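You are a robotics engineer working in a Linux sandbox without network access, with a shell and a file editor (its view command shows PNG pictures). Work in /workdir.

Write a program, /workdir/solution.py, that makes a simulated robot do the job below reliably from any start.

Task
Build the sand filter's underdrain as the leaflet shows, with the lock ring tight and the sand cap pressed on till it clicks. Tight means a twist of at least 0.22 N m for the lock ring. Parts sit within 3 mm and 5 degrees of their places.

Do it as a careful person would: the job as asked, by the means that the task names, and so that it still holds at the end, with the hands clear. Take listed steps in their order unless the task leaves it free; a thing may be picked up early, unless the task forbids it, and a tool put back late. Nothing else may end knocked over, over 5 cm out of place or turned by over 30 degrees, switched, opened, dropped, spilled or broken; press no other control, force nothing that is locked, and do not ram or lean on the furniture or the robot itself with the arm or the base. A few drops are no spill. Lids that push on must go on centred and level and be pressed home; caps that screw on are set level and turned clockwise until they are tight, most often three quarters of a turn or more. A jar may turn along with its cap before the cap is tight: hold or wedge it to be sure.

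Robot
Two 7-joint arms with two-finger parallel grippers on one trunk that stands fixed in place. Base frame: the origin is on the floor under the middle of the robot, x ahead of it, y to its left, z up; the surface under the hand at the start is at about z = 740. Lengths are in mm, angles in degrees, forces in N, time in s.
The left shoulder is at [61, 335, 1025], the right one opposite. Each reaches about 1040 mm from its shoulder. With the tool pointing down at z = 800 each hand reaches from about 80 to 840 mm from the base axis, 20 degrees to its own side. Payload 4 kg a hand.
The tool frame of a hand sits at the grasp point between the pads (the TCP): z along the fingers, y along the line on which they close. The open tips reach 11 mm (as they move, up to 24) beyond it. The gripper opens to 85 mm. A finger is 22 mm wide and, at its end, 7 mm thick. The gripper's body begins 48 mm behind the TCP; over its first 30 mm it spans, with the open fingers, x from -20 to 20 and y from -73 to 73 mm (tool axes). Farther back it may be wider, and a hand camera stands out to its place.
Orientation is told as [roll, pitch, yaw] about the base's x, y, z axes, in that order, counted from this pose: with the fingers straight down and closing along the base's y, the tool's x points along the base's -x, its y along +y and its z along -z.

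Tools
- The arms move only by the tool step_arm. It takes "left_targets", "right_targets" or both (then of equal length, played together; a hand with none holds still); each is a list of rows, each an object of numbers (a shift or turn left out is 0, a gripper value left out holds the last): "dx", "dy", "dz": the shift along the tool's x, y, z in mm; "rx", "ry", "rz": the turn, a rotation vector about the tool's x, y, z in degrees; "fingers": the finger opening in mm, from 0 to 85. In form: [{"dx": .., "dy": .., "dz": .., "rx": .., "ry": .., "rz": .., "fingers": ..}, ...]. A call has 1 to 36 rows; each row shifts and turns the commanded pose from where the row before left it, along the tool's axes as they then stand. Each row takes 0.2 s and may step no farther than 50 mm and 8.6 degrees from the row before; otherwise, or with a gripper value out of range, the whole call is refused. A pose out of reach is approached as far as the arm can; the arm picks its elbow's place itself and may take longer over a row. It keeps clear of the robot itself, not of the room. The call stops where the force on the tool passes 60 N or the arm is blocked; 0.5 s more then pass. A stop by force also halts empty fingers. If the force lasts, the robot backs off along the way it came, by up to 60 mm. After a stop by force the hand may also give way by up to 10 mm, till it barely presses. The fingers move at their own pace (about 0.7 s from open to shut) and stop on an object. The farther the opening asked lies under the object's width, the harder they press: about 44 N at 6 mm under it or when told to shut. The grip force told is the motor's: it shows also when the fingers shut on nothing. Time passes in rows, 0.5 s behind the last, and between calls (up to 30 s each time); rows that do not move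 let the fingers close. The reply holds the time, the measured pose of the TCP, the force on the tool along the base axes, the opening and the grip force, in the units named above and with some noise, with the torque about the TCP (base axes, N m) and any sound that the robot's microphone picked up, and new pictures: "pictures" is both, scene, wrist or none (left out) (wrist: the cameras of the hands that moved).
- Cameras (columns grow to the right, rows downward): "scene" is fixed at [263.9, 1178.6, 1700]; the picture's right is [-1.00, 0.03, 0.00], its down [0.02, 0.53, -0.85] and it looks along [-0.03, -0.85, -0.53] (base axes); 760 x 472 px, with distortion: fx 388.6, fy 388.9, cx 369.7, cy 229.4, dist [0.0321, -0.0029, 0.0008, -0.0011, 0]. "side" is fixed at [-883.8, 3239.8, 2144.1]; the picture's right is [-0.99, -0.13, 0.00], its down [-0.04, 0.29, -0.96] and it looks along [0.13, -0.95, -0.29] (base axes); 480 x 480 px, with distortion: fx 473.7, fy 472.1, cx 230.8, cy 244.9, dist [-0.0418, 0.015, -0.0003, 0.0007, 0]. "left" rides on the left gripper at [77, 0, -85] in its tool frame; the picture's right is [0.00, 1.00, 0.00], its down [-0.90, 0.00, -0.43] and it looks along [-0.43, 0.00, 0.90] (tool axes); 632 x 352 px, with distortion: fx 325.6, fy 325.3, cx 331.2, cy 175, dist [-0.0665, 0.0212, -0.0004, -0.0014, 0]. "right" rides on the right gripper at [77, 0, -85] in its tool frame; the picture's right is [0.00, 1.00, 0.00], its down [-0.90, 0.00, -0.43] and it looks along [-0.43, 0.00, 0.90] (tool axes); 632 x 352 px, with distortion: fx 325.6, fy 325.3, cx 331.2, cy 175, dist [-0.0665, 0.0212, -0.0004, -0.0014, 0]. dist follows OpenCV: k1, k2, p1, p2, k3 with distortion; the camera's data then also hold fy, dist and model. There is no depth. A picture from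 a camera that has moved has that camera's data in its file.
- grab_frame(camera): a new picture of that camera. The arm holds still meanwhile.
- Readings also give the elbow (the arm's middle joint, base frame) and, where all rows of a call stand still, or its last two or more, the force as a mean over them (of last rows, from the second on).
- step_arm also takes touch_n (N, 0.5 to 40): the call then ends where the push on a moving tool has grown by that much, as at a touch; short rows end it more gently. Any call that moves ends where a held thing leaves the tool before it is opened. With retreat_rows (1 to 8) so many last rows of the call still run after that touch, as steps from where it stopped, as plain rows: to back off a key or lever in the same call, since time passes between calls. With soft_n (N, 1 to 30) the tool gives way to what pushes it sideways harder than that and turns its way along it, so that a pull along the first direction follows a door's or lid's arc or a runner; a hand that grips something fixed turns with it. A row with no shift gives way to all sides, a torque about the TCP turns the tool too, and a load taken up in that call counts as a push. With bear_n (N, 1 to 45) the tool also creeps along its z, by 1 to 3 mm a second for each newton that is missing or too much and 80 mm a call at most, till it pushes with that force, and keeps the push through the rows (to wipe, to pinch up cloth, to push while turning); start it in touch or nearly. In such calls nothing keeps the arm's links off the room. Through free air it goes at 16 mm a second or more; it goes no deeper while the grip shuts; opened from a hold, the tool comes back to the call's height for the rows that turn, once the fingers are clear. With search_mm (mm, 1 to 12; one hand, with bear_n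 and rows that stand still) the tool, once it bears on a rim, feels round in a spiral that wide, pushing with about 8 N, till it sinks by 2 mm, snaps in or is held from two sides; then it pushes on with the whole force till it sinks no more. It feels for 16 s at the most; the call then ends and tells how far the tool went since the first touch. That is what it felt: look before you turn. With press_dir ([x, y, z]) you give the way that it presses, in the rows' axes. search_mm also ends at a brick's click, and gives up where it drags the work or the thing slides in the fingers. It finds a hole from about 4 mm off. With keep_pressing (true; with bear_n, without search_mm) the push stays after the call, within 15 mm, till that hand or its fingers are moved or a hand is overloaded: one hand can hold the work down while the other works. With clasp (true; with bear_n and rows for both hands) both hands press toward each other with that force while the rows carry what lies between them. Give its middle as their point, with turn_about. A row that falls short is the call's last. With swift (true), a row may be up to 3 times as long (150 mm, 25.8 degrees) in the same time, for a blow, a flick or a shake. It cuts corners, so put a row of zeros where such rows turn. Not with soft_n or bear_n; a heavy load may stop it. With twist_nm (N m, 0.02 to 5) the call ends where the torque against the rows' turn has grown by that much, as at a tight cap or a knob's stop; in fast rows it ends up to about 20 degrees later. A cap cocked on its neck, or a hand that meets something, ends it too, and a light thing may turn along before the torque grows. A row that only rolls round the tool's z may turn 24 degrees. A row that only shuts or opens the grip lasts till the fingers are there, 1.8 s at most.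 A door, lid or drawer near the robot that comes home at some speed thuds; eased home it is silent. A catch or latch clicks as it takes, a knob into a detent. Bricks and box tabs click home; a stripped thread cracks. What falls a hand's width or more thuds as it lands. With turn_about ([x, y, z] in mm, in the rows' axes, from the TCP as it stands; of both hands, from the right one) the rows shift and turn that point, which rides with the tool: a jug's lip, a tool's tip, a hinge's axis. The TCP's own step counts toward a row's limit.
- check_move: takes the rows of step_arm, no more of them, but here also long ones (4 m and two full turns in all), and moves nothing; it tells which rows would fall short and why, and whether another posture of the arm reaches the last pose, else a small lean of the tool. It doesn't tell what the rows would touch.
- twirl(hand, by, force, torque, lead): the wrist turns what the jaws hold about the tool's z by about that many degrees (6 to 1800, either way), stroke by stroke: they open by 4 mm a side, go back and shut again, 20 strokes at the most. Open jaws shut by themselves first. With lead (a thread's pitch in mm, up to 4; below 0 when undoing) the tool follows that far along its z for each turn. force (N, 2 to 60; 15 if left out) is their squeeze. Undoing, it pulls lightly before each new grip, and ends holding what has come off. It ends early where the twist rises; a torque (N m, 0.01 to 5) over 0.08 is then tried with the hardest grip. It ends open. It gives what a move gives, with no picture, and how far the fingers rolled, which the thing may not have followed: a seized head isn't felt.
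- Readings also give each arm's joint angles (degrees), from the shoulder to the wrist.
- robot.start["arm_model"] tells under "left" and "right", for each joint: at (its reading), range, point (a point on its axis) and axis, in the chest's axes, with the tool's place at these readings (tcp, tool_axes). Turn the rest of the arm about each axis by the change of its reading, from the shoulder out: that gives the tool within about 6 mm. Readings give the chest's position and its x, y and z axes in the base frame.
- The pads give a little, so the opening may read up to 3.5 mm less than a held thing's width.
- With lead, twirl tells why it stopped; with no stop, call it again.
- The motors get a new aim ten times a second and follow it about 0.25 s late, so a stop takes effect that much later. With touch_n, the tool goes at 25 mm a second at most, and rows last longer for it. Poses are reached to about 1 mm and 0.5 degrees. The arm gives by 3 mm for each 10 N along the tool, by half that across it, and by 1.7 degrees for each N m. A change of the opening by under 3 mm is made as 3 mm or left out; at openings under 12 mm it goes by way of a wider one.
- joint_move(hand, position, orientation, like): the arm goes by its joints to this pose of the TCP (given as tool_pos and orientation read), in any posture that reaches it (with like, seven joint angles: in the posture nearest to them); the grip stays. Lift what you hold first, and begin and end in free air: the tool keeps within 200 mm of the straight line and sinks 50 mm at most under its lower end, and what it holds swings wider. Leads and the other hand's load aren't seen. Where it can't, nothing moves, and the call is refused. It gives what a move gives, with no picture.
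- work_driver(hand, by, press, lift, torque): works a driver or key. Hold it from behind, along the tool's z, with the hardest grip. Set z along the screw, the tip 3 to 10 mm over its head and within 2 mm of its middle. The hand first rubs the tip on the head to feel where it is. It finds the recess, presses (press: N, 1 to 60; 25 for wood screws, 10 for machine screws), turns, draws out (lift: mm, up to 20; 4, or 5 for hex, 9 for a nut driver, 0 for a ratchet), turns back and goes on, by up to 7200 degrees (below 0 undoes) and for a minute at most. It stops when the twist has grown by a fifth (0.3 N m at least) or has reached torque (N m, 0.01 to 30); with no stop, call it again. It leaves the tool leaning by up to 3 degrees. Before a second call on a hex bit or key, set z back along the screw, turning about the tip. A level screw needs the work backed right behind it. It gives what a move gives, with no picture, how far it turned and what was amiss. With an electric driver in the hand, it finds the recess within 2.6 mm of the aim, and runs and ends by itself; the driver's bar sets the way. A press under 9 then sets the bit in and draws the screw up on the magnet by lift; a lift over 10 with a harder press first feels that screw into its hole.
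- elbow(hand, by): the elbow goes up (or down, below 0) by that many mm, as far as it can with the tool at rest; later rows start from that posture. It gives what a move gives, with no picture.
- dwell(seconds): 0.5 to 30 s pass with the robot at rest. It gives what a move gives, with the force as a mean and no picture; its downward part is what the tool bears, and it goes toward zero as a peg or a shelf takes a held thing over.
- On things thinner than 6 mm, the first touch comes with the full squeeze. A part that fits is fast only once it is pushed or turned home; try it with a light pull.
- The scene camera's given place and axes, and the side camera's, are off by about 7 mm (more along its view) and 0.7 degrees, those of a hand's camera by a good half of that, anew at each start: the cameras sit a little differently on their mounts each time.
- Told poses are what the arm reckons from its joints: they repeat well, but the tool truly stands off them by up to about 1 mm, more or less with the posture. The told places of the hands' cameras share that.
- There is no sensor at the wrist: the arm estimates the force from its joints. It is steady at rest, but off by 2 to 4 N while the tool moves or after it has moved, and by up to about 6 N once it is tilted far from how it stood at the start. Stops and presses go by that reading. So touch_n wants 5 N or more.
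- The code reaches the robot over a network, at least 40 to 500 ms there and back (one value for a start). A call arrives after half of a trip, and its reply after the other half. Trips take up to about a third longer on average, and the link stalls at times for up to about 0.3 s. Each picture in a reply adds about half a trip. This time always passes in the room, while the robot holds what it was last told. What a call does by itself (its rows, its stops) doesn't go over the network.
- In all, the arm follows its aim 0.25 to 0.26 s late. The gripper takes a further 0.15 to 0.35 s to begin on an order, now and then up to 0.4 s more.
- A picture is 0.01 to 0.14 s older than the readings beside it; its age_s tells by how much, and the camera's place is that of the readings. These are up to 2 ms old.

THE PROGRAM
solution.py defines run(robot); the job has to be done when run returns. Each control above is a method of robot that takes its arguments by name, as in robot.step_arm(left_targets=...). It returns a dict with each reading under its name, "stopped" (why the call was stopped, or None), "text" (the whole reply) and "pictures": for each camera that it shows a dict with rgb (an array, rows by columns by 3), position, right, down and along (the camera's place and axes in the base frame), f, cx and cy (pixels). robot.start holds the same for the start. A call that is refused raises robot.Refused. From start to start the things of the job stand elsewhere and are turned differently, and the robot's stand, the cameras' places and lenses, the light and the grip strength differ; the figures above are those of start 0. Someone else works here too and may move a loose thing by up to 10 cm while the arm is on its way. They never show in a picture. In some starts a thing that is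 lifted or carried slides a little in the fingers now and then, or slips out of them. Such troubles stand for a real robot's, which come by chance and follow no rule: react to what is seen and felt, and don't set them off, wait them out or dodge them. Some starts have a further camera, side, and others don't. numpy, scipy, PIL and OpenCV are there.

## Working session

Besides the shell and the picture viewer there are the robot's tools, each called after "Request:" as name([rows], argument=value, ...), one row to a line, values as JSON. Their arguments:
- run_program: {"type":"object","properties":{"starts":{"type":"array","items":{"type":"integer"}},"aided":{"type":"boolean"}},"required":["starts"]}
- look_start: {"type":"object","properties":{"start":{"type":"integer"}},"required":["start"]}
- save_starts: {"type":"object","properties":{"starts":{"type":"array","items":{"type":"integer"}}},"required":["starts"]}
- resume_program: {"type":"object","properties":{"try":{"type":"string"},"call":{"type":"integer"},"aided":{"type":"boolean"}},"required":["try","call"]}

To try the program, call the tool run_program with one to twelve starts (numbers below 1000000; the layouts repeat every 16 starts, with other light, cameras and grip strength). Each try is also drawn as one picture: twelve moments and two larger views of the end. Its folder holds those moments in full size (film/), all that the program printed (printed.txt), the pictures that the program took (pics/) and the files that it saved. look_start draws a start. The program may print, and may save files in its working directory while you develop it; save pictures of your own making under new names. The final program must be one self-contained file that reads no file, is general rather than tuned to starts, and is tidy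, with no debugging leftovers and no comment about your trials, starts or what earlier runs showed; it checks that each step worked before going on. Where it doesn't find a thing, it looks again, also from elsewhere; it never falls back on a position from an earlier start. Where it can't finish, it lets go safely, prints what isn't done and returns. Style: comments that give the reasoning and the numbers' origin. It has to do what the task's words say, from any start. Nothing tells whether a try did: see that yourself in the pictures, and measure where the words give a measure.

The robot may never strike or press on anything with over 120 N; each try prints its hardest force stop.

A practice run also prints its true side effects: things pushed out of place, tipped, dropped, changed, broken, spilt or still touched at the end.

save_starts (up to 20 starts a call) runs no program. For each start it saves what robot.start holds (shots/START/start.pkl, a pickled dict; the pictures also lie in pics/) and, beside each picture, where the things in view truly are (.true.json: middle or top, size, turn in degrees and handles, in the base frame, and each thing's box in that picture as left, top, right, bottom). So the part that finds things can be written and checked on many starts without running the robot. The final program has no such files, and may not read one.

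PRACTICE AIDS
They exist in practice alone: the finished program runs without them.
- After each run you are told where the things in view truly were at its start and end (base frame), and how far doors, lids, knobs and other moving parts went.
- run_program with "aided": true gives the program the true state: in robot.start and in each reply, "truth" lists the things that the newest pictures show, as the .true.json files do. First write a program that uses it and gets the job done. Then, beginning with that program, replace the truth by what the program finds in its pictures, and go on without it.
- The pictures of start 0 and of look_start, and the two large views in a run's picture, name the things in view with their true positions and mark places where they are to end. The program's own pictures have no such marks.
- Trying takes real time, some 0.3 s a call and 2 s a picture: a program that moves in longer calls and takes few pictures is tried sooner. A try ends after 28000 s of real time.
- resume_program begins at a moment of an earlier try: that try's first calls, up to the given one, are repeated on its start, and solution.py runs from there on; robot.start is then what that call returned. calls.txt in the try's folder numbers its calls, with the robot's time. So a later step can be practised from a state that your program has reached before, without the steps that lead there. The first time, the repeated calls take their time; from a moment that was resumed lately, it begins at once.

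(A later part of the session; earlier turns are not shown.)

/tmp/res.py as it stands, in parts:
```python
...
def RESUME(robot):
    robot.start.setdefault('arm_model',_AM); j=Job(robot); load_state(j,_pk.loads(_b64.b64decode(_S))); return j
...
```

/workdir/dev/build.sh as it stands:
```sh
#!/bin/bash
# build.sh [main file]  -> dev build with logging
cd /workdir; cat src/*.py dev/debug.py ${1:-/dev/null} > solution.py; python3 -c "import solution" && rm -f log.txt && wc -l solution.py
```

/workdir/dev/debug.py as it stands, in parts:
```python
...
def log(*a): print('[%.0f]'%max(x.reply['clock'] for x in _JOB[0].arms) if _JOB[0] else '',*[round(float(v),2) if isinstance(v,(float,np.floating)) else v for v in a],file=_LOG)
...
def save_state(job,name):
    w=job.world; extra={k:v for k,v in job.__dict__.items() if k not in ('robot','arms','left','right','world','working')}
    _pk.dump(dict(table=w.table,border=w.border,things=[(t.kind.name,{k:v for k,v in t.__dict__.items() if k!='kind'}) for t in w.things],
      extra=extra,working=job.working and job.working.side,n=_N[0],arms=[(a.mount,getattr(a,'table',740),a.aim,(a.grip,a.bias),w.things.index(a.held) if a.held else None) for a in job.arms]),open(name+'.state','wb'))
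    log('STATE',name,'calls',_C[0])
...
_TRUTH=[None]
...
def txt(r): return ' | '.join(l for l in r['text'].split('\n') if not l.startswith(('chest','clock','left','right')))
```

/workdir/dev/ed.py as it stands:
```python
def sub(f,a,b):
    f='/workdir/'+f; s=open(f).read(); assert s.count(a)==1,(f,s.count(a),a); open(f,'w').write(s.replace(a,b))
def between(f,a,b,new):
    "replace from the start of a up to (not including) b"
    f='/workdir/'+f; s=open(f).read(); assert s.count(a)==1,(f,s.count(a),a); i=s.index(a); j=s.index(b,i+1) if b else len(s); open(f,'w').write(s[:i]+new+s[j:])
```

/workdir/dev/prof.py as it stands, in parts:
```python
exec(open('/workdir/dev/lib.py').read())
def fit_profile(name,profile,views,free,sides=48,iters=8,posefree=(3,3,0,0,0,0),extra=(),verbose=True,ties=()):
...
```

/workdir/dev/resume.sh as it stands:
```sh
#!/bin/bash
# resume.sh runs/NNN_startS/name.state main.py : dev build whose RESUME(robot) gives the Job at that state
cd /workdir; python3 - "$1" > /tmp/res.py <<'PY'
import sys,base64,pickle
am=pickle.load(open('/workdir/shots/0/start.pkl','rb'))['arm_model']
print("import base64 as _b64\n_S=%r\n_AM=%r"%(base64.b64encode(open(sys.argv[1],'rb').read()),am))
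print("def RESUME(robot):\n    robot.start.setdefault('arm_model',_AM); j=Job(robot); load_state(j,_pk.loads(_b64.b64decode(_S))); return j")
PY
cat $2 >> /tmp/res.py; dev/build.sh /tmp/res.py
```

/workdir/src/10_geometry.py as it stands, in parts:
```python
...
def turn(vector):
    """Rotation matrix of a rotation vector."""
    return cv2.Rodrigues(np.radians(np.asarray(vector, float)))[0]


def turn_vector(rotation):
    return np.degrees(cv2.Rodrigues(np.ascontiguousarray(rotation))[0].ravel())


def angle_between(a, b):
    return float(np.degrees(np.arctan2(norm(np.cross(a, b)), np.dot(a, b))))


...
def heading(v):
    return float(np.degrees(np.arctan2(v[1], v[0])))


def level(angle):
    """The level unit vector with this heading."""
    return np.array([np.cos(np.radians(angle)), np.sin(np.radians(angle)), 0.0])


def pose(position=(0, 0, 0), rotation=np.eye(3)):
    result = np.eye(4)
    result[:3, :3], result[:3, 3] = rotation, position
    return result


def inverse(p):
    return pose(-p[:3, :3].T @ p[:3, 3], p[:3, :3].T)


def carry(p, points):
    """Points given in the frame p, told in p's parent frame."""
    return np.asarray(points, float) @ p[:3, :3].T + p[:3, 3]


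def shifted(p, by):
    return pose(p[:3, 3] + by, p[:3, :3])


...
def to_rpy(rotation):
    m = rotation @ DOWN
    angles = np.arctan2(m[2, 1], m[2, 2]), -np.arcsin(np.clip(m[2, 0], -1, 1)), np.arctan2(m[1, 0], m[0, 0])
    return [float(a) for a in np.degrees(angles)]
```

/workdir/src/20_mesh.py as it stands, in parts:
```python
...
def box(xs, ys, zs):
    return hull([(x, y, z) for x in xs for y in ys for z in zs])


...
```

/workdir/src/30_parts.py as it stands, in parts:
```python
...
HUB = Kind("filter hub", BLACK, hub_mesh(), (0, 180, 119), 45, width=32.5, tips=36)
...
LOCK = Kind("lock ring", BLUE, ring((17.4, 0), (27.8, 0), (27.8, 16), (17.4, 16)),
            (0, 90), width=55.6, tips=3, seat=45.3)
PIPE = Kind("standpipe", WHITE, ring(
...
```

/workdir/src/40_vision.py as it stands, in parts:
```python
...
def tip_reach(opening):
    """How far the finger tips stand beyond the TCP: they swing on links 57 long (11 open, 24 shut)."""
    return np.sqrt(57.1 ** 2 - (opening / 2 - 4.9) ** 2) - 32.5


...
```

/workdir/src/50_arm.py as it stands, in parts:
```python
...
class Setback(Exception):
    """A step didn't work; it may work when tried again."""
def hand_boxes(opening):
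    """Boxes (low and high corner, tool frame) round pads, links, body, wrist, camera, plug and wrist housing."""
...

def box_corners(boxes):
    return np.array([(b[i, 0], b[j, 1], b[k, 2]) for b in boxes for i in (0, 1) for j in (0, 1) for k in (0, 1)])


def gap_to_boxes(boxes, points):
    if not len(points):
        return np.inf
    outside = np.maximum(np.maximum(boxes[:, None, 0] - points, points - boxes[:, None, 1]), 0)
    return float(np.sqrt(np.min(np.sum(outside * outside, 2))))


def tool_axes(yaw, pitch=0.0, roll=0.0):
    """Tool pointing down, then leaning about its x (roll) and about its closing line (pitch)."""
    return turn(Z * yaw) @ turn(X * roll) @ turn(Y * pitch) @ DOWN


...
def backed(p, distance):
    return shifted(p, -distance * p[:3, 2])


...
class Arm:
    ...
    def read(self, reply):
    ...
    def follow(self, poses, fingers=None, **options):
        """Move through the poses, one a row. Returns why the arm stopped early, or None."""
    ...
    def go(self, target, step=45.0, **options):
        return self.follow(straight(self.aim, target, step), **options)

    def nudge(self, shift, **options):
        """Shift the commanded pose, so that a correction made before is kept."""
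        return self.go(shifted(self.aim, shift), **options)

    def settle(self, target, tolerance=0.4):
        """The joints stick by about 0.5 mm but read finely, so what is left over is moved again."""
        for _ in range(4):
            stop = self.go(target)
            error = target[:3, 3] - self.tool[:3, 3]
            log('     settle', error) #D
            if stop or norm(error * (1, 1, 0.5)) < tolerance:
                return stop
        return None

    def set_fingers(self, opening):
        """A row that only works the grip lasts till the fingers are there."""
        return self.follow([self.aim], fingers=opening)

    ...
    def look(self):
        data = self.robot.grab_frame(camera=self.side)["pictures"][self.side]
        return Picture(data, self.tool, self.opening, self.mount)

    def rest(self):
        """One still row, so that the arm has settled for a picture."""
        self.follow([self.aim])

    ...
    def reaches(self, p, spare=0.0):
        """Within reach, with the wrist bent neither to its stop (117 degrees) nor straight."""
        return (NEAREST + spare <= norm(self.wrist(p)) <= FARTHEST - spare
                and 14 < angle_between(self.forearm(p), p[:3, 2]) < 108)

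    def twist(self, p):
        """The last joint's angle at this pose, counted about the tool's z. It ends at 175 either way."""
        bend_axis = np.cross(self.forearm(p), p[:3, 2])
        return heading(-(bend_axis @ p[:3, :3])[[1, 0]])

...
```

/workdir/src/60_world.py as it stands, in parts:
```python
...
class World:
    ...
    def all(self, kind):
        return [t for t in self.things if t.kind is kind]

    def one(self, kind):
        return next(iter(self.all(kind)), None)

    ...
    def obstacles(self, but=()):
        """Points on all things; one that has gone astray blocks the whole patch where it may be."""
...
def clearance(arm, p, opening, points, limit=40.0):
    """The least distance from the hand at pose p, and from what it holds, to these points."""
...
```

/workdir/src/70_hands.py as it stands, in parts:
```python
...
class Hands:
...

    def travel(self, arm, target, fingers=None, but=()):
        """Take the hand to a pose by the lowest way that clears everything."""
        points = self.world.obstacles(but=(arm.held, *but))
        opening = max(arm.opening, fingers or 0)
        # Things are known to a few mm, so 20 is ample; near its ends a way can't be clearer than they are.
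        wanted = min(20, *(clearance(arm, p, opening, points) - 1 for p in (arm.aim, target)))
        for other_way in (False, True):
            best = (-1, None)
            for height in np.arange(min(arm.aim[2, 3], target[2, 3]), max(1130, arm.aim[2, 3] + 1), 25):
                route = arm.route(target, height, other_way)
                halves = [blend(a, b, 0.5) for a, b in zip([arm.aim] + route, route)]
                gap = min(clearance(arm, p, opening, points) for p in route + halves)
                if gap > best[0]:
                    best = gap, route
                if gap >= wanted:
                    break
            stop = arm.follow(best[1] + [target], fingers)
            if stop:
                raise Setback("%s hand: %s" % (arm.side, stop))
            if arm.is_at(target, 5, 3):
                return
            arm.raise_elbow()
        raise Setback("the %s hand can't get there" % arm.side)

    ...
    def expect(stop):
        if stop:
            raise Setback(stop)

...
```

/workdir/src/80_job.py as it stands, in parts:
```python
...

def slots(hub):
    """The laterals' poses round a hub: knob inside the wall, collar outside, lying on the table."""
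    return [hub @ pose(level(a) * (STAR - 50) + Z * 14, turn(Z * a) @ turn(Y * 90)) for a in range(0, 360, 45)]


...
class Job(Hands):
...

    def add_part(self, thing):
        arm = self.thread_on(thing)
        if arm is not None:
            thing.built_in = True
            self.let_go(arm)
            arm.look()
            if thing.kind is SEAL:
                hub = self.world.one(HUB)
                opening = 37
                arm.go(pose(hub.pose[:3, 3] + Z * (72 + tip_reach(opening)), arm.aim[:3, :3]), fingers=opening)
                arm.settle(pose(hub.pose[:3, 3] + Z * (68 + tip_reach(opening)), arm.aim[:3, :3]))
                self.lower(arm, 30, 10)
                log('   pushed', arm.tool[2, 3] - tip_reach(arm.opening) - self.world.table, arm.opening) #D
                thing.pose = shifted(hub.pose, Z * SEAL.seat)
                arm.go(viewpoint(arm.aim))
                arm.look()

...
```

```bash
cd /workdir && export OMP_NUM_THREADS=1 && cat runs/018_start3/log.txt | sed "s/'size': [^]]*], //; s/'name': //" | cut -c1-200
```

```text
[530] PICK lock ring [ 592.34 -118.28  748.43] right cost 0.14 rpy [   0.   -0. -165.] twist 7.2
[533]   pic 97 right [ 573.5 -123.8  833.8]
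[537]   pic 98 right [ 593.6 -118.   763.9]
[537]    at grasp 0.89 1.0 shift [-0.58 -0.64  2.1 ] [-0.03 -0.98  0.  ] in tool [ 0.03  0.11 23.47] q [15.5, 53.8, -11.4, 77.4, 11.9, 50.0, -15.2]
[539]    closed 55.2 24.3 [0.6 0.5 2.9]
[546]   pic 99 right [565.  100.2 849.8]
[546]       TRUE {'filter hub', 'centre': [521.0, 88.0, 772.0], 'yaw': -97.0, 'tilt': 0, 'foot_top_z': [740.0, 804.0]}
[546]       TRUE {'lock ring', 'centre': [566.0, 101.0, 833.0], 'yaw': 83.0, 'tilt': 0, 'foot_top_z': [825.0, 841.0]}
[546]    grip [-0.12  0.   24.17] free 0.98 0.82 [-0.05  0.21 -0.27] [ 0.   -0.46 -0.  ] 55.2
[546] mouth 1.0 [520.82  87.93 740.59] [25.9, 66.0, -49.0, 45.6, 44.3, 81.6, 136.1]
[548]      settle [-0.36  0.48 -0.41]
[549]      settle [ 0.64 -0.52  0.29]
[550]      settle [ 0.34 -0.42  0.39]
[551]      settle [-0.16  0.38  0.49]
[551] free ring [-0.27 -0.57 69.51] yaw 15.0 F [ 0.  -0.7  1.8] T [0.0, -0.03, 0.15] q7 129.0 55.2 
[552] air 24 ring [ 0.19 -0.15 70.31] yaw -8.9 F [1.  0.5 0.3] T [-0.13, 0.09, 0.12] q7 106.7 55.2 
[554] air 24 ring [ 0.05 -0.03 70.21] yaw -32.7 F [ 0.8 -1.5 -0.8] T [0.22, -0.1, 0.3] q7 85.0 55.2 
[556] air 24 ring [ 0.13 -0.18 70.21] yaw -56.6 F [ 0.1 -0.2  1.5] T [0.02, -0.19, 0.03] q7 63.5 55.2 
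[558] air -24 ring [ 0.12 -0.73 69.91] yaw -33.2 F [-0.8  0.3  1.1] T [-0.13, -0.17, 0.09] q7 84.7 55.2 
[560] air -24 ring [-0.4  -0.55 69.71] yaw -9.0 F [-0.6  0.1  0.9] T [0.02, -0.15, 0.18] q7 106.1 55.2 
[562] air -24 ring [ 0.16 -0.7  70.01] yaw 15.0 F [ 1.   0.1 -0.2] T [0.02, 0.14, -0.05] q7 128.4 55.2 
[562]      settle [-0.16 -0.62 -0.11]
[564]      settle [ 0.34 -0.32  0.09]
[565]      settle [ 0.24  1.08 -0.21]
[566]      settle [ 0.64 -0.12  0.29]
[568] lowered ring [-0.44  0.3  55.51] yaw 15.0 F [ 1.  -0.8  1.8] T [0.06, 0.17, 0.15] q7 127.8 55.2 stopped in row 7 (right hand): the force on the tool changed by as much as was asked; the commande
[568]   pic 100 right [520.1  88.2 820. ]
[568]       TRUE {'filter hub', 'centre': [521.0, 89.0, 772.0], 'yaw': -97.0, 'tilt': 0, 'foot_top_z': [740.0, 804.0]}
[568]       TRUE {'lock ring', 'centre': [521.0, 89.0, 803.0], 'yaw': 84.0, 'tilt': 0, 'foot_top_z': [795.0, 811.0]}
[568] STATE lock calls 24
[570] 0 ring [ 0.56  0.46 55.41] yaw -9.1 F [ 0.  -0.3  4.7] T [-0.18, -0.19, 0.22] q7 106.0 55.2 
[572] 1 ring [ 0.37  0.64 55.21] yaw -33.0 F [ 0.3 -0.5  5.4] T [-0.12, -0.22, 0.22] q7 84.5 55.2 
[572]   pic 101 right [521.   88.7 819.7]
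[572]       TRUE {'filter hub', 'centre': [522.0, 89.0, 772.0], 'yaw': -100.0, 'tilt': 0, 'foot_top_z': [740.0, 804.0]}
[572]       TRUE {'lock ring', 'centre': [522.0, 89.0, 803.0], 'yaw': 36.0, 'tilt': 0, 'foot_top_z': [795.0, 811.0]}
[574] 2 ring [-0.21 -0.29 55.01] yaw -56.8 F [1.2 1.4 4.2] T [-0.5, 0.17, 0.16] q7 63.1 55.2 
[576] 3 ring [-0.09 -0.17 54.81] yaw -80.9 F [ 0.1 -1.3  5.9] T [-0.01, -0.08, 0.31] q7 41.7 55.2 
[576]   pic 102 right [520.7  88.  819.3]
[576]       TRUE {'filter hub', 'centre': [521.0, 88.0, 772.0], 'yaw': -101.0, 'tilt': 0, 'foot_top_z': [740.0, 804.0]}
[576]       TRUE {'lock ring', 'centre': [521.0, 88.0, 803.0], 'yaw': -12.0, 'tilt': 0, 'foot_top_z': [795.0, 811.0]}
[578] 4 ring [ 0.01 -0.16 54.61] yaw -105.1 F [-1.9  0.3  6.2] T [-0.04, -0.32, 0.17] q7 20.3 55.2 
[580] 5 ring [-0.02 -0.21 54.21] yaw -129.3 F [1.5 1.6 5.7] T [-0.56, 0.01, 0.38] q7 -1.0 55.2 
[580]   pic 103 right [520.9  87.9 818.7]
[580]       TRUE {'filter hub', 'centre': [521.0, 88.0, 772.0], 'yaw': -102.0, 'tilt': 0, 'foot_top_z': [740.0, 804.0]}
[580]       TRUE {'lock ring', 'centre': [521.0, 88.0, 802.0], 'yaw': -61.0, 'tilt': 0, 'foot_top_z': [794.0, 810.0]}
[582] 6 ring [-0.28 -0.36 54.01] yaw -153.0 F [ 2.1 -0.5  3.3] T [-0.07, 0.26, 0.16] q7 -21.7 55.2 
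[584] 7 ring [-0.42  0.16 53.71] yaw -177.2 F [0.6 0.4 4.2] T [-0.16, 0.15, 0.42] q7 -42.8 55.2 
[584]   pic 104 right [520.6  88.1 818.2]
[584]       TRUE {'filter hub', 'centre': [521.0, 88.0, 772.0], 'yaw': -102.0, 'tilt': 0, 'foot_top_z': [740.0, 804.0]}
[584]       TRUE {'lock ring', 'centre': [521.0, 88.0, 802.0], 'yaw': -108.0, 'tilt': 0, 'foot_top_z': [794.0, 810.0]}
[586] 8 ring [-0.54  0.04 53.91] yaw 158.9 F [ 1.6 -0.6  5.1] T [-0.21, 0.19, 0.2] q7 -63.3 55.2 
[588] 9 ring [-0.65 -0.06 53.71] yaw 135.0 F [0.5 0.9 5.1] T [-0.15, 0.05, 0.12] q7 -84.1 55.2 
[588]   pic 105 right [520.4  87.7 818.2]
[588]       TRUE {'filter hub', 'centre': [521.0, 88.0, 772.0], 'yaw': -102.0, 'tilt': 0, 'foot_top_z': [740.0, 804.0]}
[588]       TRUE {'lock ring', 'centre': [521.0, 88.0, 801.0], 'yaw': -156.0, 'tilt': 0, 'foot_top_z': [793.0, 809.0]}
[590] 10 ring [-0.66  0.01 53.61] yaw 111.0 F [ 0.9 -2.3  5. ] T [0.28, 0.11, 0.18] q7 -105.0 55.2 
[592] 11 ring [-0.91 -0.05 53.11] yaw 87.0 F [1.4 0.3 5.2] T [-0.14, 0.3, 0.2] q7 -125.9 55.2 
[592]   pic 106 right [519.9  87.6 817.6]
[592]       TRUE {'filter hub', 'centre': [521.0, 89.0, 772.0], 'yaw': -102.0, 'tilt': 0, 'foot_top_z': [740.0, 804.0]}
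[592]       TRUE {'lock ring', 'centre': [521.0, 89.0, 801.0], 'yaw': 156.0, 'tilt': 0, 'foot_top_z': [793.0, 809.0]}
[592] STATE turned calls 42
```

```bash
cd /workdir && export OMP_NUM_THREADS=1 && cat > dev/m_b.py <<'EOF'
def run(robot):
    import traceback
    j=RESUME(robot)
    try:
        w=j.world; thing=w.one(LOCK); post=w.one(HUB); kind=LOCK; arm=j.right
        def tr():
            arm.look()
            t={x['name']:x for x in _TRUTH[0]}
            log('     TRUE hub',t['filter hub']['centre'],t['filter hub']['yaw'],'lock',t['lock ring']['centre'],t['lock ring']['yaw'],'lat',[x['yaw']%45 for x in _TRUTH[0] if 'lateral' in x['name']])
        def rep(s):
            log(s,'ring',thing.pose[:3,3]-post.pose[:3,3],'yaw',to_rpy(arm.tool[:3,:3])[2],'F',arm.force,'T',arm.reply[arm.side+'_torque'],'q7',arm.joints[6],arm.opening,txt(arm.reply)[:150])
        def spin(a,step=24,fingers=None,**o):
            n=int(abs(a)/step+.999)
            return arm.follow([arm.aim@pose(rotation=turn(Z*a/n*(i+1))) for i in range(n)],fingers,**o)
        def dwell(s): arm.read(j.robot.dwell(seconds=s))
        for stroke in range(4):
            arm.set_fingers(66)
            arm.go(pose((*post.pose[:2,3],arm.tool[2,3]),tool_axes(to_rpy(arm.tool[:3,:3])[2])))
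            spin(-(135-arm.joints[6])*1.1); rep('back')
            if stroke==0:
                for s in (0.5,0.5,2,2,2,5,5): dwell(s); rep('dwell %s'%s)
                for s in range(3): arm.follow([arm.aim]*10); rep('still')
            arm.set_fingers(44); rep('shut')
            for k in range(6):
                if arm.joints[6]<-110: break
                spin(48,bear_n=14); rep(k)
                if k%3==2 or stroke==3: tr()
            save_state(j,'s%d'%stroke)
            if thing.pose[2,3]-w.table<47.5: break
    except Exception: print(traceback.format_exc()[-900:]); log(traceback.format_exc())
EOF
dev/resume.sh runs/018_start3/turned.state dev/m_b.py
```

```text
1641 solution.py
```

Request:
resume_program(try="018_start3", call=328, aided=true)

```text
start 3: the program ran to its end; ended at 647 s after 22 calls; force stops 0; side effects: drain ring is still touched; picture: runs/019_start3/film.png
truly, at the start (base frame, mm): filter hub middle [606.0, 113.0, 772.0], turned -104.0 degrees; slotted lateral middle [336.0, 166.0, 754.0], turned -167.0 degrees; slotted lateral middle [756.0, 300.0, 754.0], turned 149.0 degrees; slotted lateral middle [397.0, 282.0, 754.0], turned -63.0 degrees; slotted lateral middle [356.0, 8.0, 754.0], turned -96.0 degrees; slotted lateral middle [301.0, 296.0, 754.0], turned -49.0 degrees; slotted lateral middle [606.0, 426.0, 754.0], turned -6.0 degrees; slotted lateral middle [450.0, 81.0, 754.0], turned 129.0 degrees; slotted lateral middle [529.0, 315.0, 754.0], turned -46.0 degrees; hub cover middle [487.0, -104.0, 747.0], turned -168.0 degrees; standpipe middle [487.0, -455.0, 827.0], turned 102.0 degrees; diffuser basket middle [601.0, -262.0, 756.0], turned 101.0 degrees; diffuser shield middle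 [306.0, -123.0, 746.0], turned 94.0 degrees; lock ring middle [594.0, -118.0, 748.0], turned -97.0 degrees; sand cap middle [463.0, -200.0, 751.0], turned -58.0 degrees; leaflet middle [808.0, 0.0, 873.0], turned -85.0 degrees
truly, at the end (base frame, mm): filter hub middle [523.0, 91.0, 772.0], turned -103.0 degrees; slotted lateral middle [440.0, 106.0, 754.0], turned 173.0 degrees; slotted lateral middle [475.0, 160.0, 754.0], turned 128.0 degrees; slotted lateral middle [508.0, 9.0, 754.0], turned -97.0 degrees; slotted lateral middle [570.0, 22.0, 754.0], turned -53.0 degrees; slotted lateral middle [605.0, 76.0, 754.0], turned -8.0 degrees; slotted lateral middle [591.0, 139.0, 754.0], turned 38.0 degrees; slotted lateral middle [537.0, 174.0, 754.0], turned 83.0 degrees; slotted lateral middle [454.0, 43.0, 754.0], turned -142.0 degrees; hub cover middle [523.0, 91.0, 771.0], turned -159.0 degrees; sealing ring middle [522.0, 91.0, 782.0], turned 72.0 degrees; standpipe middle [487.0, -455.0, 827.0], turned 102.0 degrees; diffuser basket middle [601.0, -262.0, 756.0], turned 101.0 degrees; lock ring middle [523.0, 91.0, 799.0], turned -135.0 degrees; sand cap middle [463.0, -200.0, 751.0], turned -58.0 degrees; leaflet middle [808.0, 0.0, 873.0], turned -85.0 degrees
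```

```bash
cd /workdir && cat runs/019_start3/log.txt | grep -v " pic " | cut -c1-200
```

```text
[601] back ring [ 0.27  0.82 51.01] yaw 14.4 F [ 1.5 -1.8 -0.9] T [0.25, 0.16, 0.13] q7 124.3 66.5 
[602] dwell 0.5 ring [ 0.41  0.73 51.21] yaw 14.2 F [ 2.  -1.9 -0.7] T [0.27, 0.22, 0.13] q7 124.1 66.5 
[604] dwell 0.5 ring [ 0.41  0.73 51.11] yaw 14.2 F [ 1.9 -1.9 -0.7] T [0.27, 0.22, 0.13] q7 124.1 66.5 
[606] dwell 2 ring [ 0.41  0.73 51.11] yaw 14.2 F [ 1.9 -1.9 -0.7] T [0.27, 0.23, 0.13] q7 124.1 66.5 
[609] dwell 2 ring [ 0.41  0.73 51.11] yaw 14.2 F [ 2.  -1.9 -0.8] T [0.27, 0.23, 0.13] q7 124.1 66.5 
[612] dwell 2 ring [ 0.41  0.73 51.11] yaw 14.2 F [ 1.9 -1.9 -0.8] T [0.26, 0.22, 0.13] q7 124.1 66.5 
[618] dwell 5 ring [ 0.41  0.73 51.11] yaw 14.2 F [ 1.9 -1.9 -0.7] T [0.27, 0.22, 0.13] q7 124.1 66.5 
[624] dwell 5 ring [ 0.41  0.73 51.11] yaw 14.2 F [ 1.8 -1.9 -0.7] T [0.27, 0.21, 0.13] q7 124.1 66.5 
[626] still ring [ 0.41  0.73 51.11] yaw 14.2 F [ 1.9 -2.  -0.8] T [0.27, 0.22, 0.13] q7 124.1 66.5 
[629] still ring [ 0.41  0.73 51.11] yaw 14.2 F [ 1.9 -2.  -0.7] T [0.27, 0.23, 0.13] q7 124.1 66.5 
[632] still ring [ 0.41  0.73 51.11] yaw 14.2 F [ 1.9 -2.1 -0.7] T [0.29, 0.22, 0.13] q7 124.1 66.5 
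[634] shut ring [ 0.41  0.73 51.31] yaw 14.2 F [ 1.6 -2.2 -0.8] T [0.3, 0.17, 0.12] q7 124.1 55.2 
[636] 0 ring [ 1.08  0.82 50.61] yaw -33.7 F [-1.7 -4.4 14.6] T [0.12, 0.0, 0.23] q7 79.8 55.2 
[638] 1 ring [ 0.92  1.17 49.61] yaw -81.9 F [-2.1 -0.2 11.3] T [-0.27, 0.06, 0.23] q7 36.2 55.2 
[640] 2 ring [ 0.73  2.01 48.71] yaw -129.9 F [-1.8 -1.9 13.9] T [0.05, 0.09, 0.16] q7 -6.3 55.2 
[640]      TRUE hub [522.0, 91.0, 772.0] -103.0 lock [522.0, 91.0, 800.0] 11.0 lat [38.0, 38.0, 38.0, 38.0, 37.0, 38.0, 38.0, 38.0]
[642] 3 ring [ 0.66  3.03 47.71] yaw -177.8 F [-1.8  1.5 13.7] T [-0.35, -0.07, 0.28] q7 -48.1 55.2 
[644] 4 ring [ 1.    3.22 46.81] yaw 134.3 F [-3.  -0.6 13.8] T [-0.1, -0.31, 0.22] q7 -89.5 54.7 
[646] 5 ring [ 1.54  3.43 46.12] yaw 86.2 F [-1.5 -0.8 15.1] T [-0.02, 0.03, 0.25] q7 -130.8 54.7 
[646]      TRUE hub [523.0, 91.0, 772.0] -103.0 lock [523.0, 91.0, 799.0] -135.0 lat [38.0, 38.0, 38.0, 37.0, 37.0, 38.0, 38.0, 38.0]
[646] STATE s0 calls 22
```

```bash
cd /workdir && export OMP_NUM_THREADS=1 && cat > dev/m_b.py <<'EOF'
def run(robot):
    import traceback
    j=RESUME(robot)
    try:
        w=j.world; thing=w.one(LOCK); post=w.one(HUB); kind=LOCK; arm=j.right
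        def tr():
            arm.look()
            t={x['name']:x for x in _TRUTH[0]}
            log('     TRUE hub',t['filter hub']['centre'],t['filter hub']['yaw'],'lock',t['lock ring']['centre'],t['lock ring']['yaw'],'seal',t.get('sealing ring',{}).get('centre'),'lat',[x['yaw']%45 for x in _TRUTH[0] if 'lateral' in x['name']])
        def rep(s):
            log(s,'ring',thing.pose[:3,3]-post.pose[:3,3],'yaw',to_rpy(arm.tool[:3,:3]),'F',arm.force,'T',arm.reply[arm.side+'_torque'],'q7',arm.joints[6],arm.opening,txt(arm.reply)[:150])
        def spin(a,step=24,fingers=None,**o):
            n=int(abs(a)/step+.999)
            return arm.follow([arm.aim@pose(rotation=turn(Z*a/n*(i+1))) for i in range(n)],fingers,**o)
        post.pose[:2,3]=522.3,91.3
        h=51
        for stroke in range(3):
            arm.follow([shifted(arm.aim,Z*3)],66)
            arm.set_fingers(66)
            arm.go(pose(post.pose[:3,3]+Z*(h+24.2),tool_axes(to_rpy(arm.tool[:3,:3])[2])))
            spin(-(135-arm.joints[6])*1.1); arm.settle(pose(post.pose[:3,3]+Z*(h+24.2),tool_axes(to_rpy(arm.tool[:3,:3])[2]))); rep('back')
            arm.set_fingers(44); rep('shut')
            if stroke==0:
                spin(288,bear_n=8); rep('long'); tr()
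            else:
                for k in range(12):
                    if arm.joints[6]<-125: break
                    spin(24,bear_n=10); rep(k); tr()
            h-=2.4
            save_state(j,'s%d'%stroke)
    except Exception: print(traceback.format_exc()[-900:]); log(traceback.format_exc())
EOF
dev/resume.sh runs/019_start3/s0.state dev/m_b.py
```

```text
1642 solution.py
```

Request:
resume_program(try="019_start3", call=350, aided=true)

```text
start 3: the program ran to its end; ended at 743 s after 76 calls; force stops 0; side effects: drain ring is still touched; picture: runs/020_start3/film.png
truly, at the start (base frame, mm): filter hub middle [606.0, 113.0, 772.0], turned -104.0 degrees; slotted lateral middle [336.0, 166.0, 754.0], turned -167.0 degrees; slotted lateral middle [756.0, 300.0, 754.0], turned 149.0 degrees; slotted lateral middle [397.0, 282.0, 754.0], turned -63.0 degrees; slotted lateral middle [356.0, 8.0, 754.0], turned -96.0 degrees; slotted lateral middle [301.0, 296.0, 754.0], turned -49.0 degrees; slotted lateral middle [606.0, 426.0, 754.0], turned -6.0 degrees; slotted lateral middle [450.0, 81.0, 754.0], turned 129.0 degrees; slotted lateral middle [529.0, 315.0, 754.0], turned -46.0 degrees; hub cover middle [487.0, -104.0, 747.0], turned -168.0 degrees; standpipe middle [487.0, -455.0, 827.0], turned 102.0 degrees; diffuser basket middle [601.0, -262.0, 756.0], turned 101.0 degrees; diffuser shield middle [306.0, -123.0, 746.0], turned 94.0 degrees; lock ring middle [594.0, -118.0, 748.0], turned -97.0 degrees; sand cap middle [463.0, -200.0, 751.0], turned -58.0 degrees; leaflet middle [808.0, 0.0, 873.0], turned -85.0 degrees
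truly, at the end (base frame, mm): filter hub middle [525.0, 96.0, 772.0], turned -92.0 degrees; slotted lateral middle [441.0, 94.0, 754.0], turned -176.0 degrees; slotted lateral middle [464.0, 154.0, 754.0], turned 139.0 degrees; slotted lateral middle [527.0, 13.0, 754.0], turned -86.0 degrees; slotted lateral middle [585.0, 39.0, 754.0], turned -41.0 degrees; slotted lateral middle [608.0, 98.0, 754.0], turned 4.0 degrees; slotted lateral middle [582.0, 157.0, 754.0], turned 49.0 degrees; slotted lateral middle [523.0, 180.0, 754.0], turned 94.0 degrees; slotted lateral middle [467.0, 36.0, 754.0], turned -131.0 degrees; hub cover middle [524.0, 96.0, 771.0], turned -148.0 degrees; sealing ring middle [524.0, 96.0, 782.0], turned 82.0 degrees; standpipe middle [487.0, -455.0, 827.0], turned 102.0 degrees; diffuser basket middle [601.0, -262.0, 756.0], turned 101.0 degrees; lock ring middle [525.0, 96.0, 794.0], turned 83.0 degrees; sand cap middle [463.0, -200.0, 751.0], turned -58.0 degrees; leaflet middle [808.0, 0.0, 873.0], turned -85.0 degrees
```

```bash
cd /workdir && cat runs/020_start3/log.txt | grep -v " pic " | cut -c1-220
```

```text
[657]      settle [-0.3   0.5   0.09]
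[658]      settle [-0.1   0.4   0.29]
[659]      settle [ 0.   -0.3   0.19]
[659] back ring [ 0.34  0.42 51.12] yaw [0.0, -0.3, 18.900000000000002] F [ 0.4 -0.3  0.8] T [-0.07, 0.04, 0.26] q7 126.4 66.0 
[660] shut ring [ 0.44  0.32 51.42] yaw [0.0, -0.3, 18.900000000000002] F [ 0.1 -0.5  0.1] T [-0.12, 0.0, 0.25] q7 126.4 55.9 
[668] long ring [ 0.34  1.96 48.82] yaw [-0.1, -0.29999999999999993, 90.7] F [-0.3  0.1  8. ] T [-0.19, 0.13, 0.08] q7 -131.2 55.9 
[668]      TRUE hub [523.0, 93.0, 772.0] -104.0 lock [523.0, 93.0, 796.0] -63.0 seal [523.0, 92.0, 782.0] lat [37.0, 37.0, 37.0, 36.0, 36.0, 37.0, 37.0, 37.0]
[668] STATE s0 calls 10
[679]      settle [-0.3   0.3  -0.41]
[680]      settle [ 0.7  -0.6   0.69]
[681]      settle [-0.8   0.7   0.19]
[682]      settle [ 0.7  -0.7   0.39]
[682] back ring [-0.52  0.78 48.51] yaw [0.0, 0.1, 24.000000000000004] F [-1.  -1.7  1. ] T [0.33, -0.17, 0.39] q7 131.0 66.0 
[684] shut ring [-0.32  0.68 48.91] yaw [0.0, 0.1, 24.000000000000004] F [-0.8 -1.6  1.9] T [0.34, -0.13, 0.38] q7 131.0 55.9 
[685] 0 ring [-0.22  1.14 48.61] yaw [0.1, -0.1, -0.1] F [-0.3 -1.1  9. ] T [0.1, 0.18, 0.31] q7 108.0 55.9 
[685]      TRUE hub [523.0, 93.0, 772.0] -104.0 lock [523.0, 93.0, 796.0] -87.0 seal [523.0, 92.0, 782.0] lat [37.0, 37.0, 37.0, 36.0, 36.0, 37.0, 37.0, 37.0]
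[687] 1 ring [-0.15  1.59 48.62] yaw [0.1, -0.3, -24.000000000000004] F [ 0.1 -1.4  9.8] T [0.1, 0.24, 0.23] q7 85.4 55.9 
[687]      TRUE hub [523.0, 93.0, 772.0] -104.0 lock [523.0, 93.0, 796.0] -111.0 seal [523.0, 92.0, 782.0] lat [37.0, 37.0, 37.0, 36.0, 36.0, 37.0, 37.0, 37.0]
[689] 2 ring [ 0.15  1.85 48.41] yaw [0.2, -0.1, -48.1] F [-2.  -1.1  9.5] T [-0.09, 0.04, 0.22] q7 63.3 55.9 
[689]      TRUE hub [523.0, 93.0, 772.0] -104.0 lock [523.0, 93.0, 796.0] -135.0 seal [523.0, 92.0, 782.0] lat [37.0, 37.0, 37.0, 36.0, 36.0, 37.0, 37.0, 37.0]
[691] 3 ring [ 0.32  1.57 47.91] yaw [0.4000000000000001, 0.1, -72.0] F [1.  0.9 7.1] T [0.07, 0.02, 0.14] q7 41.2 55.9 
[691]      TRUE hub [523.0, 93.0, 772.0] -105.0 lock [523.0, 93.0, 795.0] -159.0 seal [523.0, 92.0, 782.0] lat [37.0, 37.0, 37.0, 36.0, 36.0, 37.0, 37.0, 37.0]
[692] 4 ring [ 0.98  1.66 47.51] yaw [0.19999999999999998, 0.5, -96.10000000000001] F [-1.1  0.3 10.6] T [-0.04, -0.18, 0.2] q7 19.5 55.9 
[692]      TRUE hub [523.0, 93.0, 772.0] -105.0 lock [523.0, 93.0, 795.0] 177.0 seal [523.0, 92.0, 782.0] lat [37.0, 37.0, 37.0, 36.0, 36.0, 37.0, 37.0, 37.0]
[694] 5 ring [ 1.28  1.58 47.11] yaw [0.1, 0.29999999999999993, -119.89999999999999] F [ 0.5 -0.2 10.7] T [0.08, -0.01, 0.22] q7 -1.8 55.9 
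[694]      TRUE hub [523.0, 93.0, 772.0] -105.0 lock [523.0, 93.0, 795.0] 153.0 seal [523.0, 92.0, 782.0] lat [37.0, 37.0, 37.0, 36.0, 36.0, 37.0, 37.0, 37.0]
[696] 6 ring [ 1.58  1.28 46.61] yaw [0.0, 0.5, -144.1] F [ 2.  -0.6 10. ] T [-0.16, 0.2, 0.11] q7 -23.4 55.9 
[696]      TRUE hub [523.0, 93.0, 772.0] -105.0 lock [523.0, 93.0, 795.0] 129.0 seal [523.0, 92.0, 782.0] lat [37.0, 37.0, 37.0, 36.0, 36.0, 37.0, 37.0, 37.0]
[698] 7 ring [ 1.71  0.97 46.31] yaw [-0.19999999999999998, 0.39999999999999997, -167.9] F [-0.5  0.7  9.5] T [-0.47, -0.24, 0.04] q7 -44.4 55.9 
[698]      TRUE hub [523.0, 93.0, 772.0] -105.0 lock [523.0, 93.0, 795.0] 105.0 seal [523.0, 92.0, 782.0] lat [37.0, 37.0, 37.0, 37.0, 37.0, 37.0, 37.0, 37.0]
[700] 8 ring [ 1.32  0.85 46.11] yaw [-0.30000000000000004, 0.3, 168.0] F [-0.8 -1.1  9.9] T [-0.21, -0.21, 0.26] q7 -65.5 55.9 
[700]      TRUE hub [523.0, 93.0, 772.0] -105.0 lock [523.0, 93.0, 794.0] 81.0 seal [523.0, 92.0, 782.0] lat [37.0, 37.0, 37.0, 36.0, 36.0, 37.0, 37.0, 37.0]
[702] 9 ring [ 1.26  1.98 45.71] yaw [-0.5, 0.1, 144.2] F [-1.8 -1.   8.1] T [0.15, -0.32, 0.26] q7 -86.1 55.9 
[702]      TRUE hub [523.0, 94.0, 772.0] -119.0 lock [523.0, 94.0, 794.0] 58.0 seal [523.0, 94.0, 782.0] lat [22.0, 22.0, 22.0, 22.0, 22.0, 22.0, 22.0, 22.0]
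[704] 10 ring [ 1.84  1.65 45.32] yaw [-0.5, -0.09999999999999999, 119.89999999999999] F [ 0.2 -3.1 10.9] T [0.24, -0.05, 0.3] q7 -107.0 55.7 
[704]      TRUE hub [524.0, 94.0, 772.0] -142.0 lock [524.0, 94.0, 794.0] 35.0 seal [524.0, 94.0, 782.0] lat [44.0, 44.0, 44.0, 44.0, 44.0, 44.0, 44.0, 44.0]
[706] 11 ring [ 1.89  1.73 45.22] yaw [-0.30000000000000004, -0.2, 96.10000000000001] F [-0.1  1.   9.5] T [-0.17, -0.12, 0.2] q7 -127.5 55.7 
[706]      TRUE hub [525.0, 94.0, 772.0] -165.0 lock [525.0, 94.0, 794.0] 12.0 seal [524.0, 95.0, 782.0] lat [21.0, 21.0, 21.0, 21.0, 21.0, 21.0, 21.0, 21.0]
[706] STATE s1 calls 43
[716]      settle [-0.1  -0.4   0.49]
[717]      settle [ 0.3  -0.8  -0.41]
[718]      settle [-0.1   0.7   0.69]
[719]      settle [ 0.   -0.2  -0.41]
[719] back ring [ 0.08  0.1  46.91] yaw [-0.3, 0.5, 25.000000000000004] F [ 0.2  0.2 -0.9] T [-0.1, 0.1, 0.12] q7 132.8 65.5 
[721] shut ring [ 0.06  0.14 47.01] yaw [-0.19999999999999998, 0.5, 25.1] F [ 0.4 -1.7  1. ] T [0.22, 0.22, 0.08] q7 132.8 54.5 
[722] 0 ring [ 1.84  0.32 46.81] yaw [-0.2, -0.0, 1.2] F [0.5 0.  8.8] T [-0.24, -0.02, 0.41] q7 110.1 54.5 
[722]      TRUE hub [527.0, 92.0, 772.0] 171.0 lock [527.0, 92.0, 794.0] -12.0 seal [527.0, 93.0, 782.0] lat [42.0, 43.0, 43.0, 42.0, 42.0, 42.0, 42.0, 42.0]
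[724] 1 ring [ 1.84  0.45 46.81] yaw [-0.1, -0.1, -22.600000000000005] F [-0.1 -0.1  8.4] T [-0.02, -0.22, 0.23] q7 87.9 54.5 
[724]      TRUE hub [527.0, 91.0, 772.0] 148.0 lock [527.0, 91.0, 794.0] -36.0 seal [527.0, 92.0, 782.0] lat [19.0, 19.0, 19.0, 19.0, 19.0, 19.0, 19.0, 19.0]
[726] 2 ring [ 2.02 -0.29 46.52] yaw [-0.1, -0.3, -46.900000000000006] F [-0.7 -0.2  9.5] T [-0.2, -0.15, 0.26] q7 65.2 54.5 
[726]      TRUE hub [527.0, 90.0, 772.0] 123.0 lock [527.0, 90.0, 794.0] -60.0 seal [527.0, 90.0, 782.0] lat [40.0, 40.0, 40.0, 40.0, 40.0, 40.0, 40.0, 40.0]
[728] 3 ring [ 1.79  0.64 46.61] yaw [0.0, -0.1, -71.1] F [-1.1 -1.1 10.1] T [0.14, -0.23, 0.13] q7 43.2 54.5 
[728]      TRUE hub [526.0, 90.0, 772.0] 99.0 lock [526.0, 90.0, 794.0] -85.0 seal [526.0, 90.0, 782.0] lat [16.0, 16.0, 16.0, 16.0, 16.0, 16.0, 16.0, 16.0]
[730] 4 ring [ 2.17  0.8  46.61] yaw [0.2, 0.1, -94.7] F [ 2.3  1.1 11.1] T [-0.17, 0.22, 0.16] q7 21.7 54.5 
[730]      TRUE hub [525.0, 90.0, 772.0] 76.0 lock [525.0, 90.0, 794.0] -108.0 seal [525.0, 90.0, 782.0] lat [37.0, 37.0, 37.0, 37.0, 37.0, 37.0, 37.0, 37.0]
[732] 5 ring [ 1.08  1.08 46.51] yaw [0.1, 0.3, -118.79999999999998] F [ 1.  -1.4 11. ] T [0.06, 0.06, 0.27] q7 -0.2 54.5 
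[732]      TRUE hub [522.0, 90.0, 772.0] 52.0 lock [522.0, 90.0, 794.0] -132.0 seal [523.0, 90.0, 782.0] lat [13.0, 13.0, 13.0, 13.0, 13.0, 13.0, 13.0, 13.0]
[733] 6 ring [ 1.87  0.95 46.41] yaw [0.1, 0.1, -142.8] F [ 0.6  0.1 10.1] T [-0.02, -0.12, 0.3] q7 -21.3 54.5 
[733]      TRUE hub [522.0, 91.0, 772.0] 28.0 lock [522.0, 91.0, 794.0] -157.0 seal [523.0, 91.0, 782.0] lat [34.0, 34.0, 34.0, 34.0, 34.0, 34.0, 34.0, 34.0]
[735] 7 ring [ 1.47  0.85 46.31] yaw [0.0, -0.0, -166.8] F [0.7 0.8 9.3] T [-0.25, -0.09, 0.31] q7 -42.3 54.5 
[735]      TRUE hub [521.0, 92.0, 772.0] 4.0 lock [521.0, 92.0, 794.0] 179.0 seal [522.0, 92.0, 782.0] lat [10.0, 10.0, 10.0, 10.0, 10.0, 10.0, 10.0, 10.0]
[737] 8 ring [ 2.27  0.64 46.21] yaw [0.0, -0.0, 169.1] F [ 0.5 -1.3 10.8] T [-0.05, -0.12, 0.18] q7 -63.4 54.5 
[737]      TRUE hub [522.0, 93.0, 772.0] -20.0 lock [522.0, 93.0, 794.0] 155.0 seal [523.0, 92.0, 782.0] lat [31.0, 31.0, 31.0, 31.0, 31.0, 31.0, 31.0, 31.0]
[739] 9 ring [ 1.2   1.53 46.21] yaw [0.0, -0.0, 145.4] F [ 0.6 -1.2  9.8] T [0.26, -0.06, 0.31] q7 -84.1 54.5 
[739]      TRUE hub [522.0, 95.0, 772.0] -44.0 lock [522.0, 95.0, 794.0] 132.0 seal [522.0, 94.0, 782.0] lat [7.0, 7.0, 7.0, 7.0, 7.0, 7.0, 7.0, 7.0]
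[741] 10 ring [ 2.09  1.26 46.11] yaw [-0.1, -0.09999999999999995, 121.1] F [ 0.5 -0.3  9.3] T [0.11, -0.19, 0.28] q7 -105.0 54.5 
[741]      TRUE hub [524.0, 95.0, 772.0] -68.0 lock [524.0, 95.0, 794.0] 107.0 seal [523.0, 95.0, 782.0] lat [28.0, 28.0, 28.0, 28.0, 28.0, 28.0, 28.0, 28.0]
[743] 11 ring [ 2.    1.82 46.11] yaw [-0.1, -0.19999999999999996, 97.3] F [-0.7 -0.6 10.1] T [0.02, -0.1, 0.35] q7 -125.5 54.5 
[743]      TRUE hub [525.0, 96.0, 772.0] -92.0 lock [525.0, 96.0, 794.0] 83.0 seal [524.0, 96.0, 782.0] lat [4.0, 4.0, 4.0, 4.0, 4.0, 4.0, 4.0, 4.0]
[743] STATE s2 calls 76
```

```bash
cd /workdir && export OMP_NUM_THREADS=1 && python3 - <<'EOF'
import sys; sys.path.insert(0,'/workdir/dev')
from ed import *
sub('src/30_parts.py',"width=55.6, tips=3, seat=45.3","width=55.6, tips=3, seat=46")
sub('src/50_arm.py','''def gap_to_boxes(''','''def box_cloud(boxes, spacing=20):
    """Points throughout these boxes, their corners among them."""
    grids = [np.meshgrid(*(np.linspace(a, b, int((b - a) / spacing) + 2) for a, b in box.T)) for box in boxes]
    return np.vstack([np.stack(grid, -1).reshape(-1, 3) for grid in grids])


def gap_to_boxes(''')
between('src/50_arm.py','def box_corners(','def box_cloud(','')
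sub('src/50_arm.py','''    def settle(self''','''    def roll(self, angle, step=24.0, lead=0.0, **options):
        """Turn about the tool's z, clockwise as seen from behind, and follow a thread of this lead."""
        turns = np.linspace(0, angle, int(abs(angle) / (step + 1e-6)) + 2)[1:]
        return self.follow([self.aim @ pose(Z * lead * a / 360, turn(Z * a)) for a in turns], **options)

    def room_to_roll(self, way):
        """How far the tool can roll this way (1 or -1) while the last joint stays 35 degrees off its end."""
        return 140 - way * self.sign * self.joints[6]

    def settle(self''')
sub('src/70_hands.py','''        points = self.world.obstacles(but=(arm.held, *but))
        opening''','''        other = self.other(arm)
        points = np.vstack([self.world.obstacles(but=(arm.held, *but)), carry(other.tool, box_cloud(hand_boxes(other.opening)))])
        opening''')
sub('src/70_hands.py','''    def travel(self''','''    def other(self, arm):
        return self.left if arm is self.right else self.right

    def travel(self''')
sub('src/80_job.py','''    def add_part(self''','''    def wedge(self, arm):
        """Stand the other hand's shut fingers between two laterals, leaning clear of this hand as it rolls."""
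        world, hub, helper = self.world, self.world.one(HUB), self.other(arm)
        things = world.obstacles()
        hand = box_cloud(hand_boxes(LOCK.width + 10), 30)
        swept = np.vstack([carry(arm.tool @ pose(rotation=turn(Z * a)), hand) for a in range(0, 360, 20)])
        body = box_cloud(hand_boxes(0)[2:], 200)
        best = np.inf, None
        for between in np.arange(22.5, 360, 45):
            out = hub.pose[:3, :3] @ level(between)
            side = angle_between(out, level(heading(helper.shoulder - hub.middle)) + helper.sign * Y)
            for lean in (30, 40) if side < 90 else ():
                for yaw in range(0, 360, 20):
                    axes = turn(np.cross(Z, out) * lean) @ tool_axes(yaw)
                    tool = pose(hub.pose[:3, 3] + out * WEDGE + Z * 11 - axes[:, 2] * tip_reach(0), axes)
                    way = (tool, backed(tool, 30), backed(tool, 60))
                    if all(helper.reaches(p, 5) and abs(helper.twist(p)) < 150 for p in way):
                        gap = min(carry(tool, body)[:, 2].min() - world.table, clearance(helper, tool, 0, swept) - 10,
                                  *(clearance(helper, p, 0, things) for p in way))
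                        if gap > 4:
                            best = min(best, (side / 10 + lean / 10 - min(gap, 14), tool), key=lambda b: b[0])
        if best[1] is None:
            raise Setback("there is no room to hold the hub")
        log('WEDGE', best[0], best[1][:3, 3] - hub.pose[:3, 3], to_rpy(best[1][:3, :3]), helper.twist(best[1])) #D
        self.travel(helper, backed(best[1], 60), fingers=0)
        self.expect(helper.go(best[1], 15, touch_n=8))
        helper.rest()
        return helper

    def add_part(self''')
sub('src/80_job.py','''

def slots(hub)''','''WEDGE = 108.0                                   # from the hub's axis to where the laterals are held back


def slots(hub)''')
EOF
cat > dev/m_b.py <<'EOF'
def run(robot):
    import traceback
    j=RESUME(robot)
    try:
        w=j.world; thing=w.one(LOCK); post=w.one(HUB); kind=LOCK; arm=j.right
        helper=j.wedge(arm); helper.follow([helper.aim]*4); f0=helper.force; lever=helper.tool[:3,3]+helper.tool[:3,2]*18-post.pose[:3,3]
        def tr():
            arm.look()
            t={x['name']:x for x in _TRUTH[0]}
            log('     TRUE hub',t['filter hub']['centre'],t['filter hub']['yaw'],'lock',t['lock ring']['centre'],t['lock ring']['yaw'],'lat',[(x['yaw']-t['filter hub']['yaw']+22)%45-22 for x in _TRUTH[0] if 'lateral' in x['name']])
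        def T():
            helper.read(arm.reply); return -np.cross(lever,helper.force-f0)[2]/1000
        def rep(s):
            log(s,'T',T(),helper.force-f0,'ring',thing.pose[:3,3]-post.pose[:3,3],'yaw',to_rpy(arm.tool[:3,:3])[2],'F',arm.force,'Tz',arm.reply[arm.side+'_torque'][2],'q7',arm.joints[6],arm.opening,txt(arm.reply)[:100])
        h=thing.pose[2,3]-w.table; gz=arm.grip[2,3]
        done=False
        for stroke in range(5):
            arm.nudge(-Z*1.5)
            room=arm.room_to_roll(1); fast=float(np.clip((h-LOCK.seat-1.2)/3*360,0,room))
            if fast: arm.roll(fast,lead=3); rep('fast %.0f'%fast); tr()
            h-=fast/120; room-=fast
            while room>20:
                y0=arm.tool
                stop=arm.roll(min(room,72),2,lead=3,twist_nm=0.3); d=turn_vector((inverse(y0)@arm.tool)[:3,:3])[2]; room-=d; h-=d/120; rep('slow %.0f'%d); tr()
                if T()>0.1: done=True; break
            if done: break
            arm.set_fingers(66)
            up=pose(post.pose[:3,3]+Z*(h+gz),tool_axes(to_rpy(arm.tool[:3,:3])[2]))
            arm.go(up); arm.roll(-arm.room_to_roll(-1)); rep('back')
            arm.set_fingers(44)
        save_state(j,'snug')
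        for k in range(12):
            arm.roll(1.5); rep(k)
            if k%3==2: tr()
            if T()>1.0: break
        tr()
        for k in range(6):
            arm.roll(-3); rep(-k); tr()
    except Exception: print(traceback.format_exc()[-900:]); log(traceback.format_exc())
EOF
dev/resume.sh runs/018_start3/lock.state dev/m_b.py
```

```text
1695 solution.py
```

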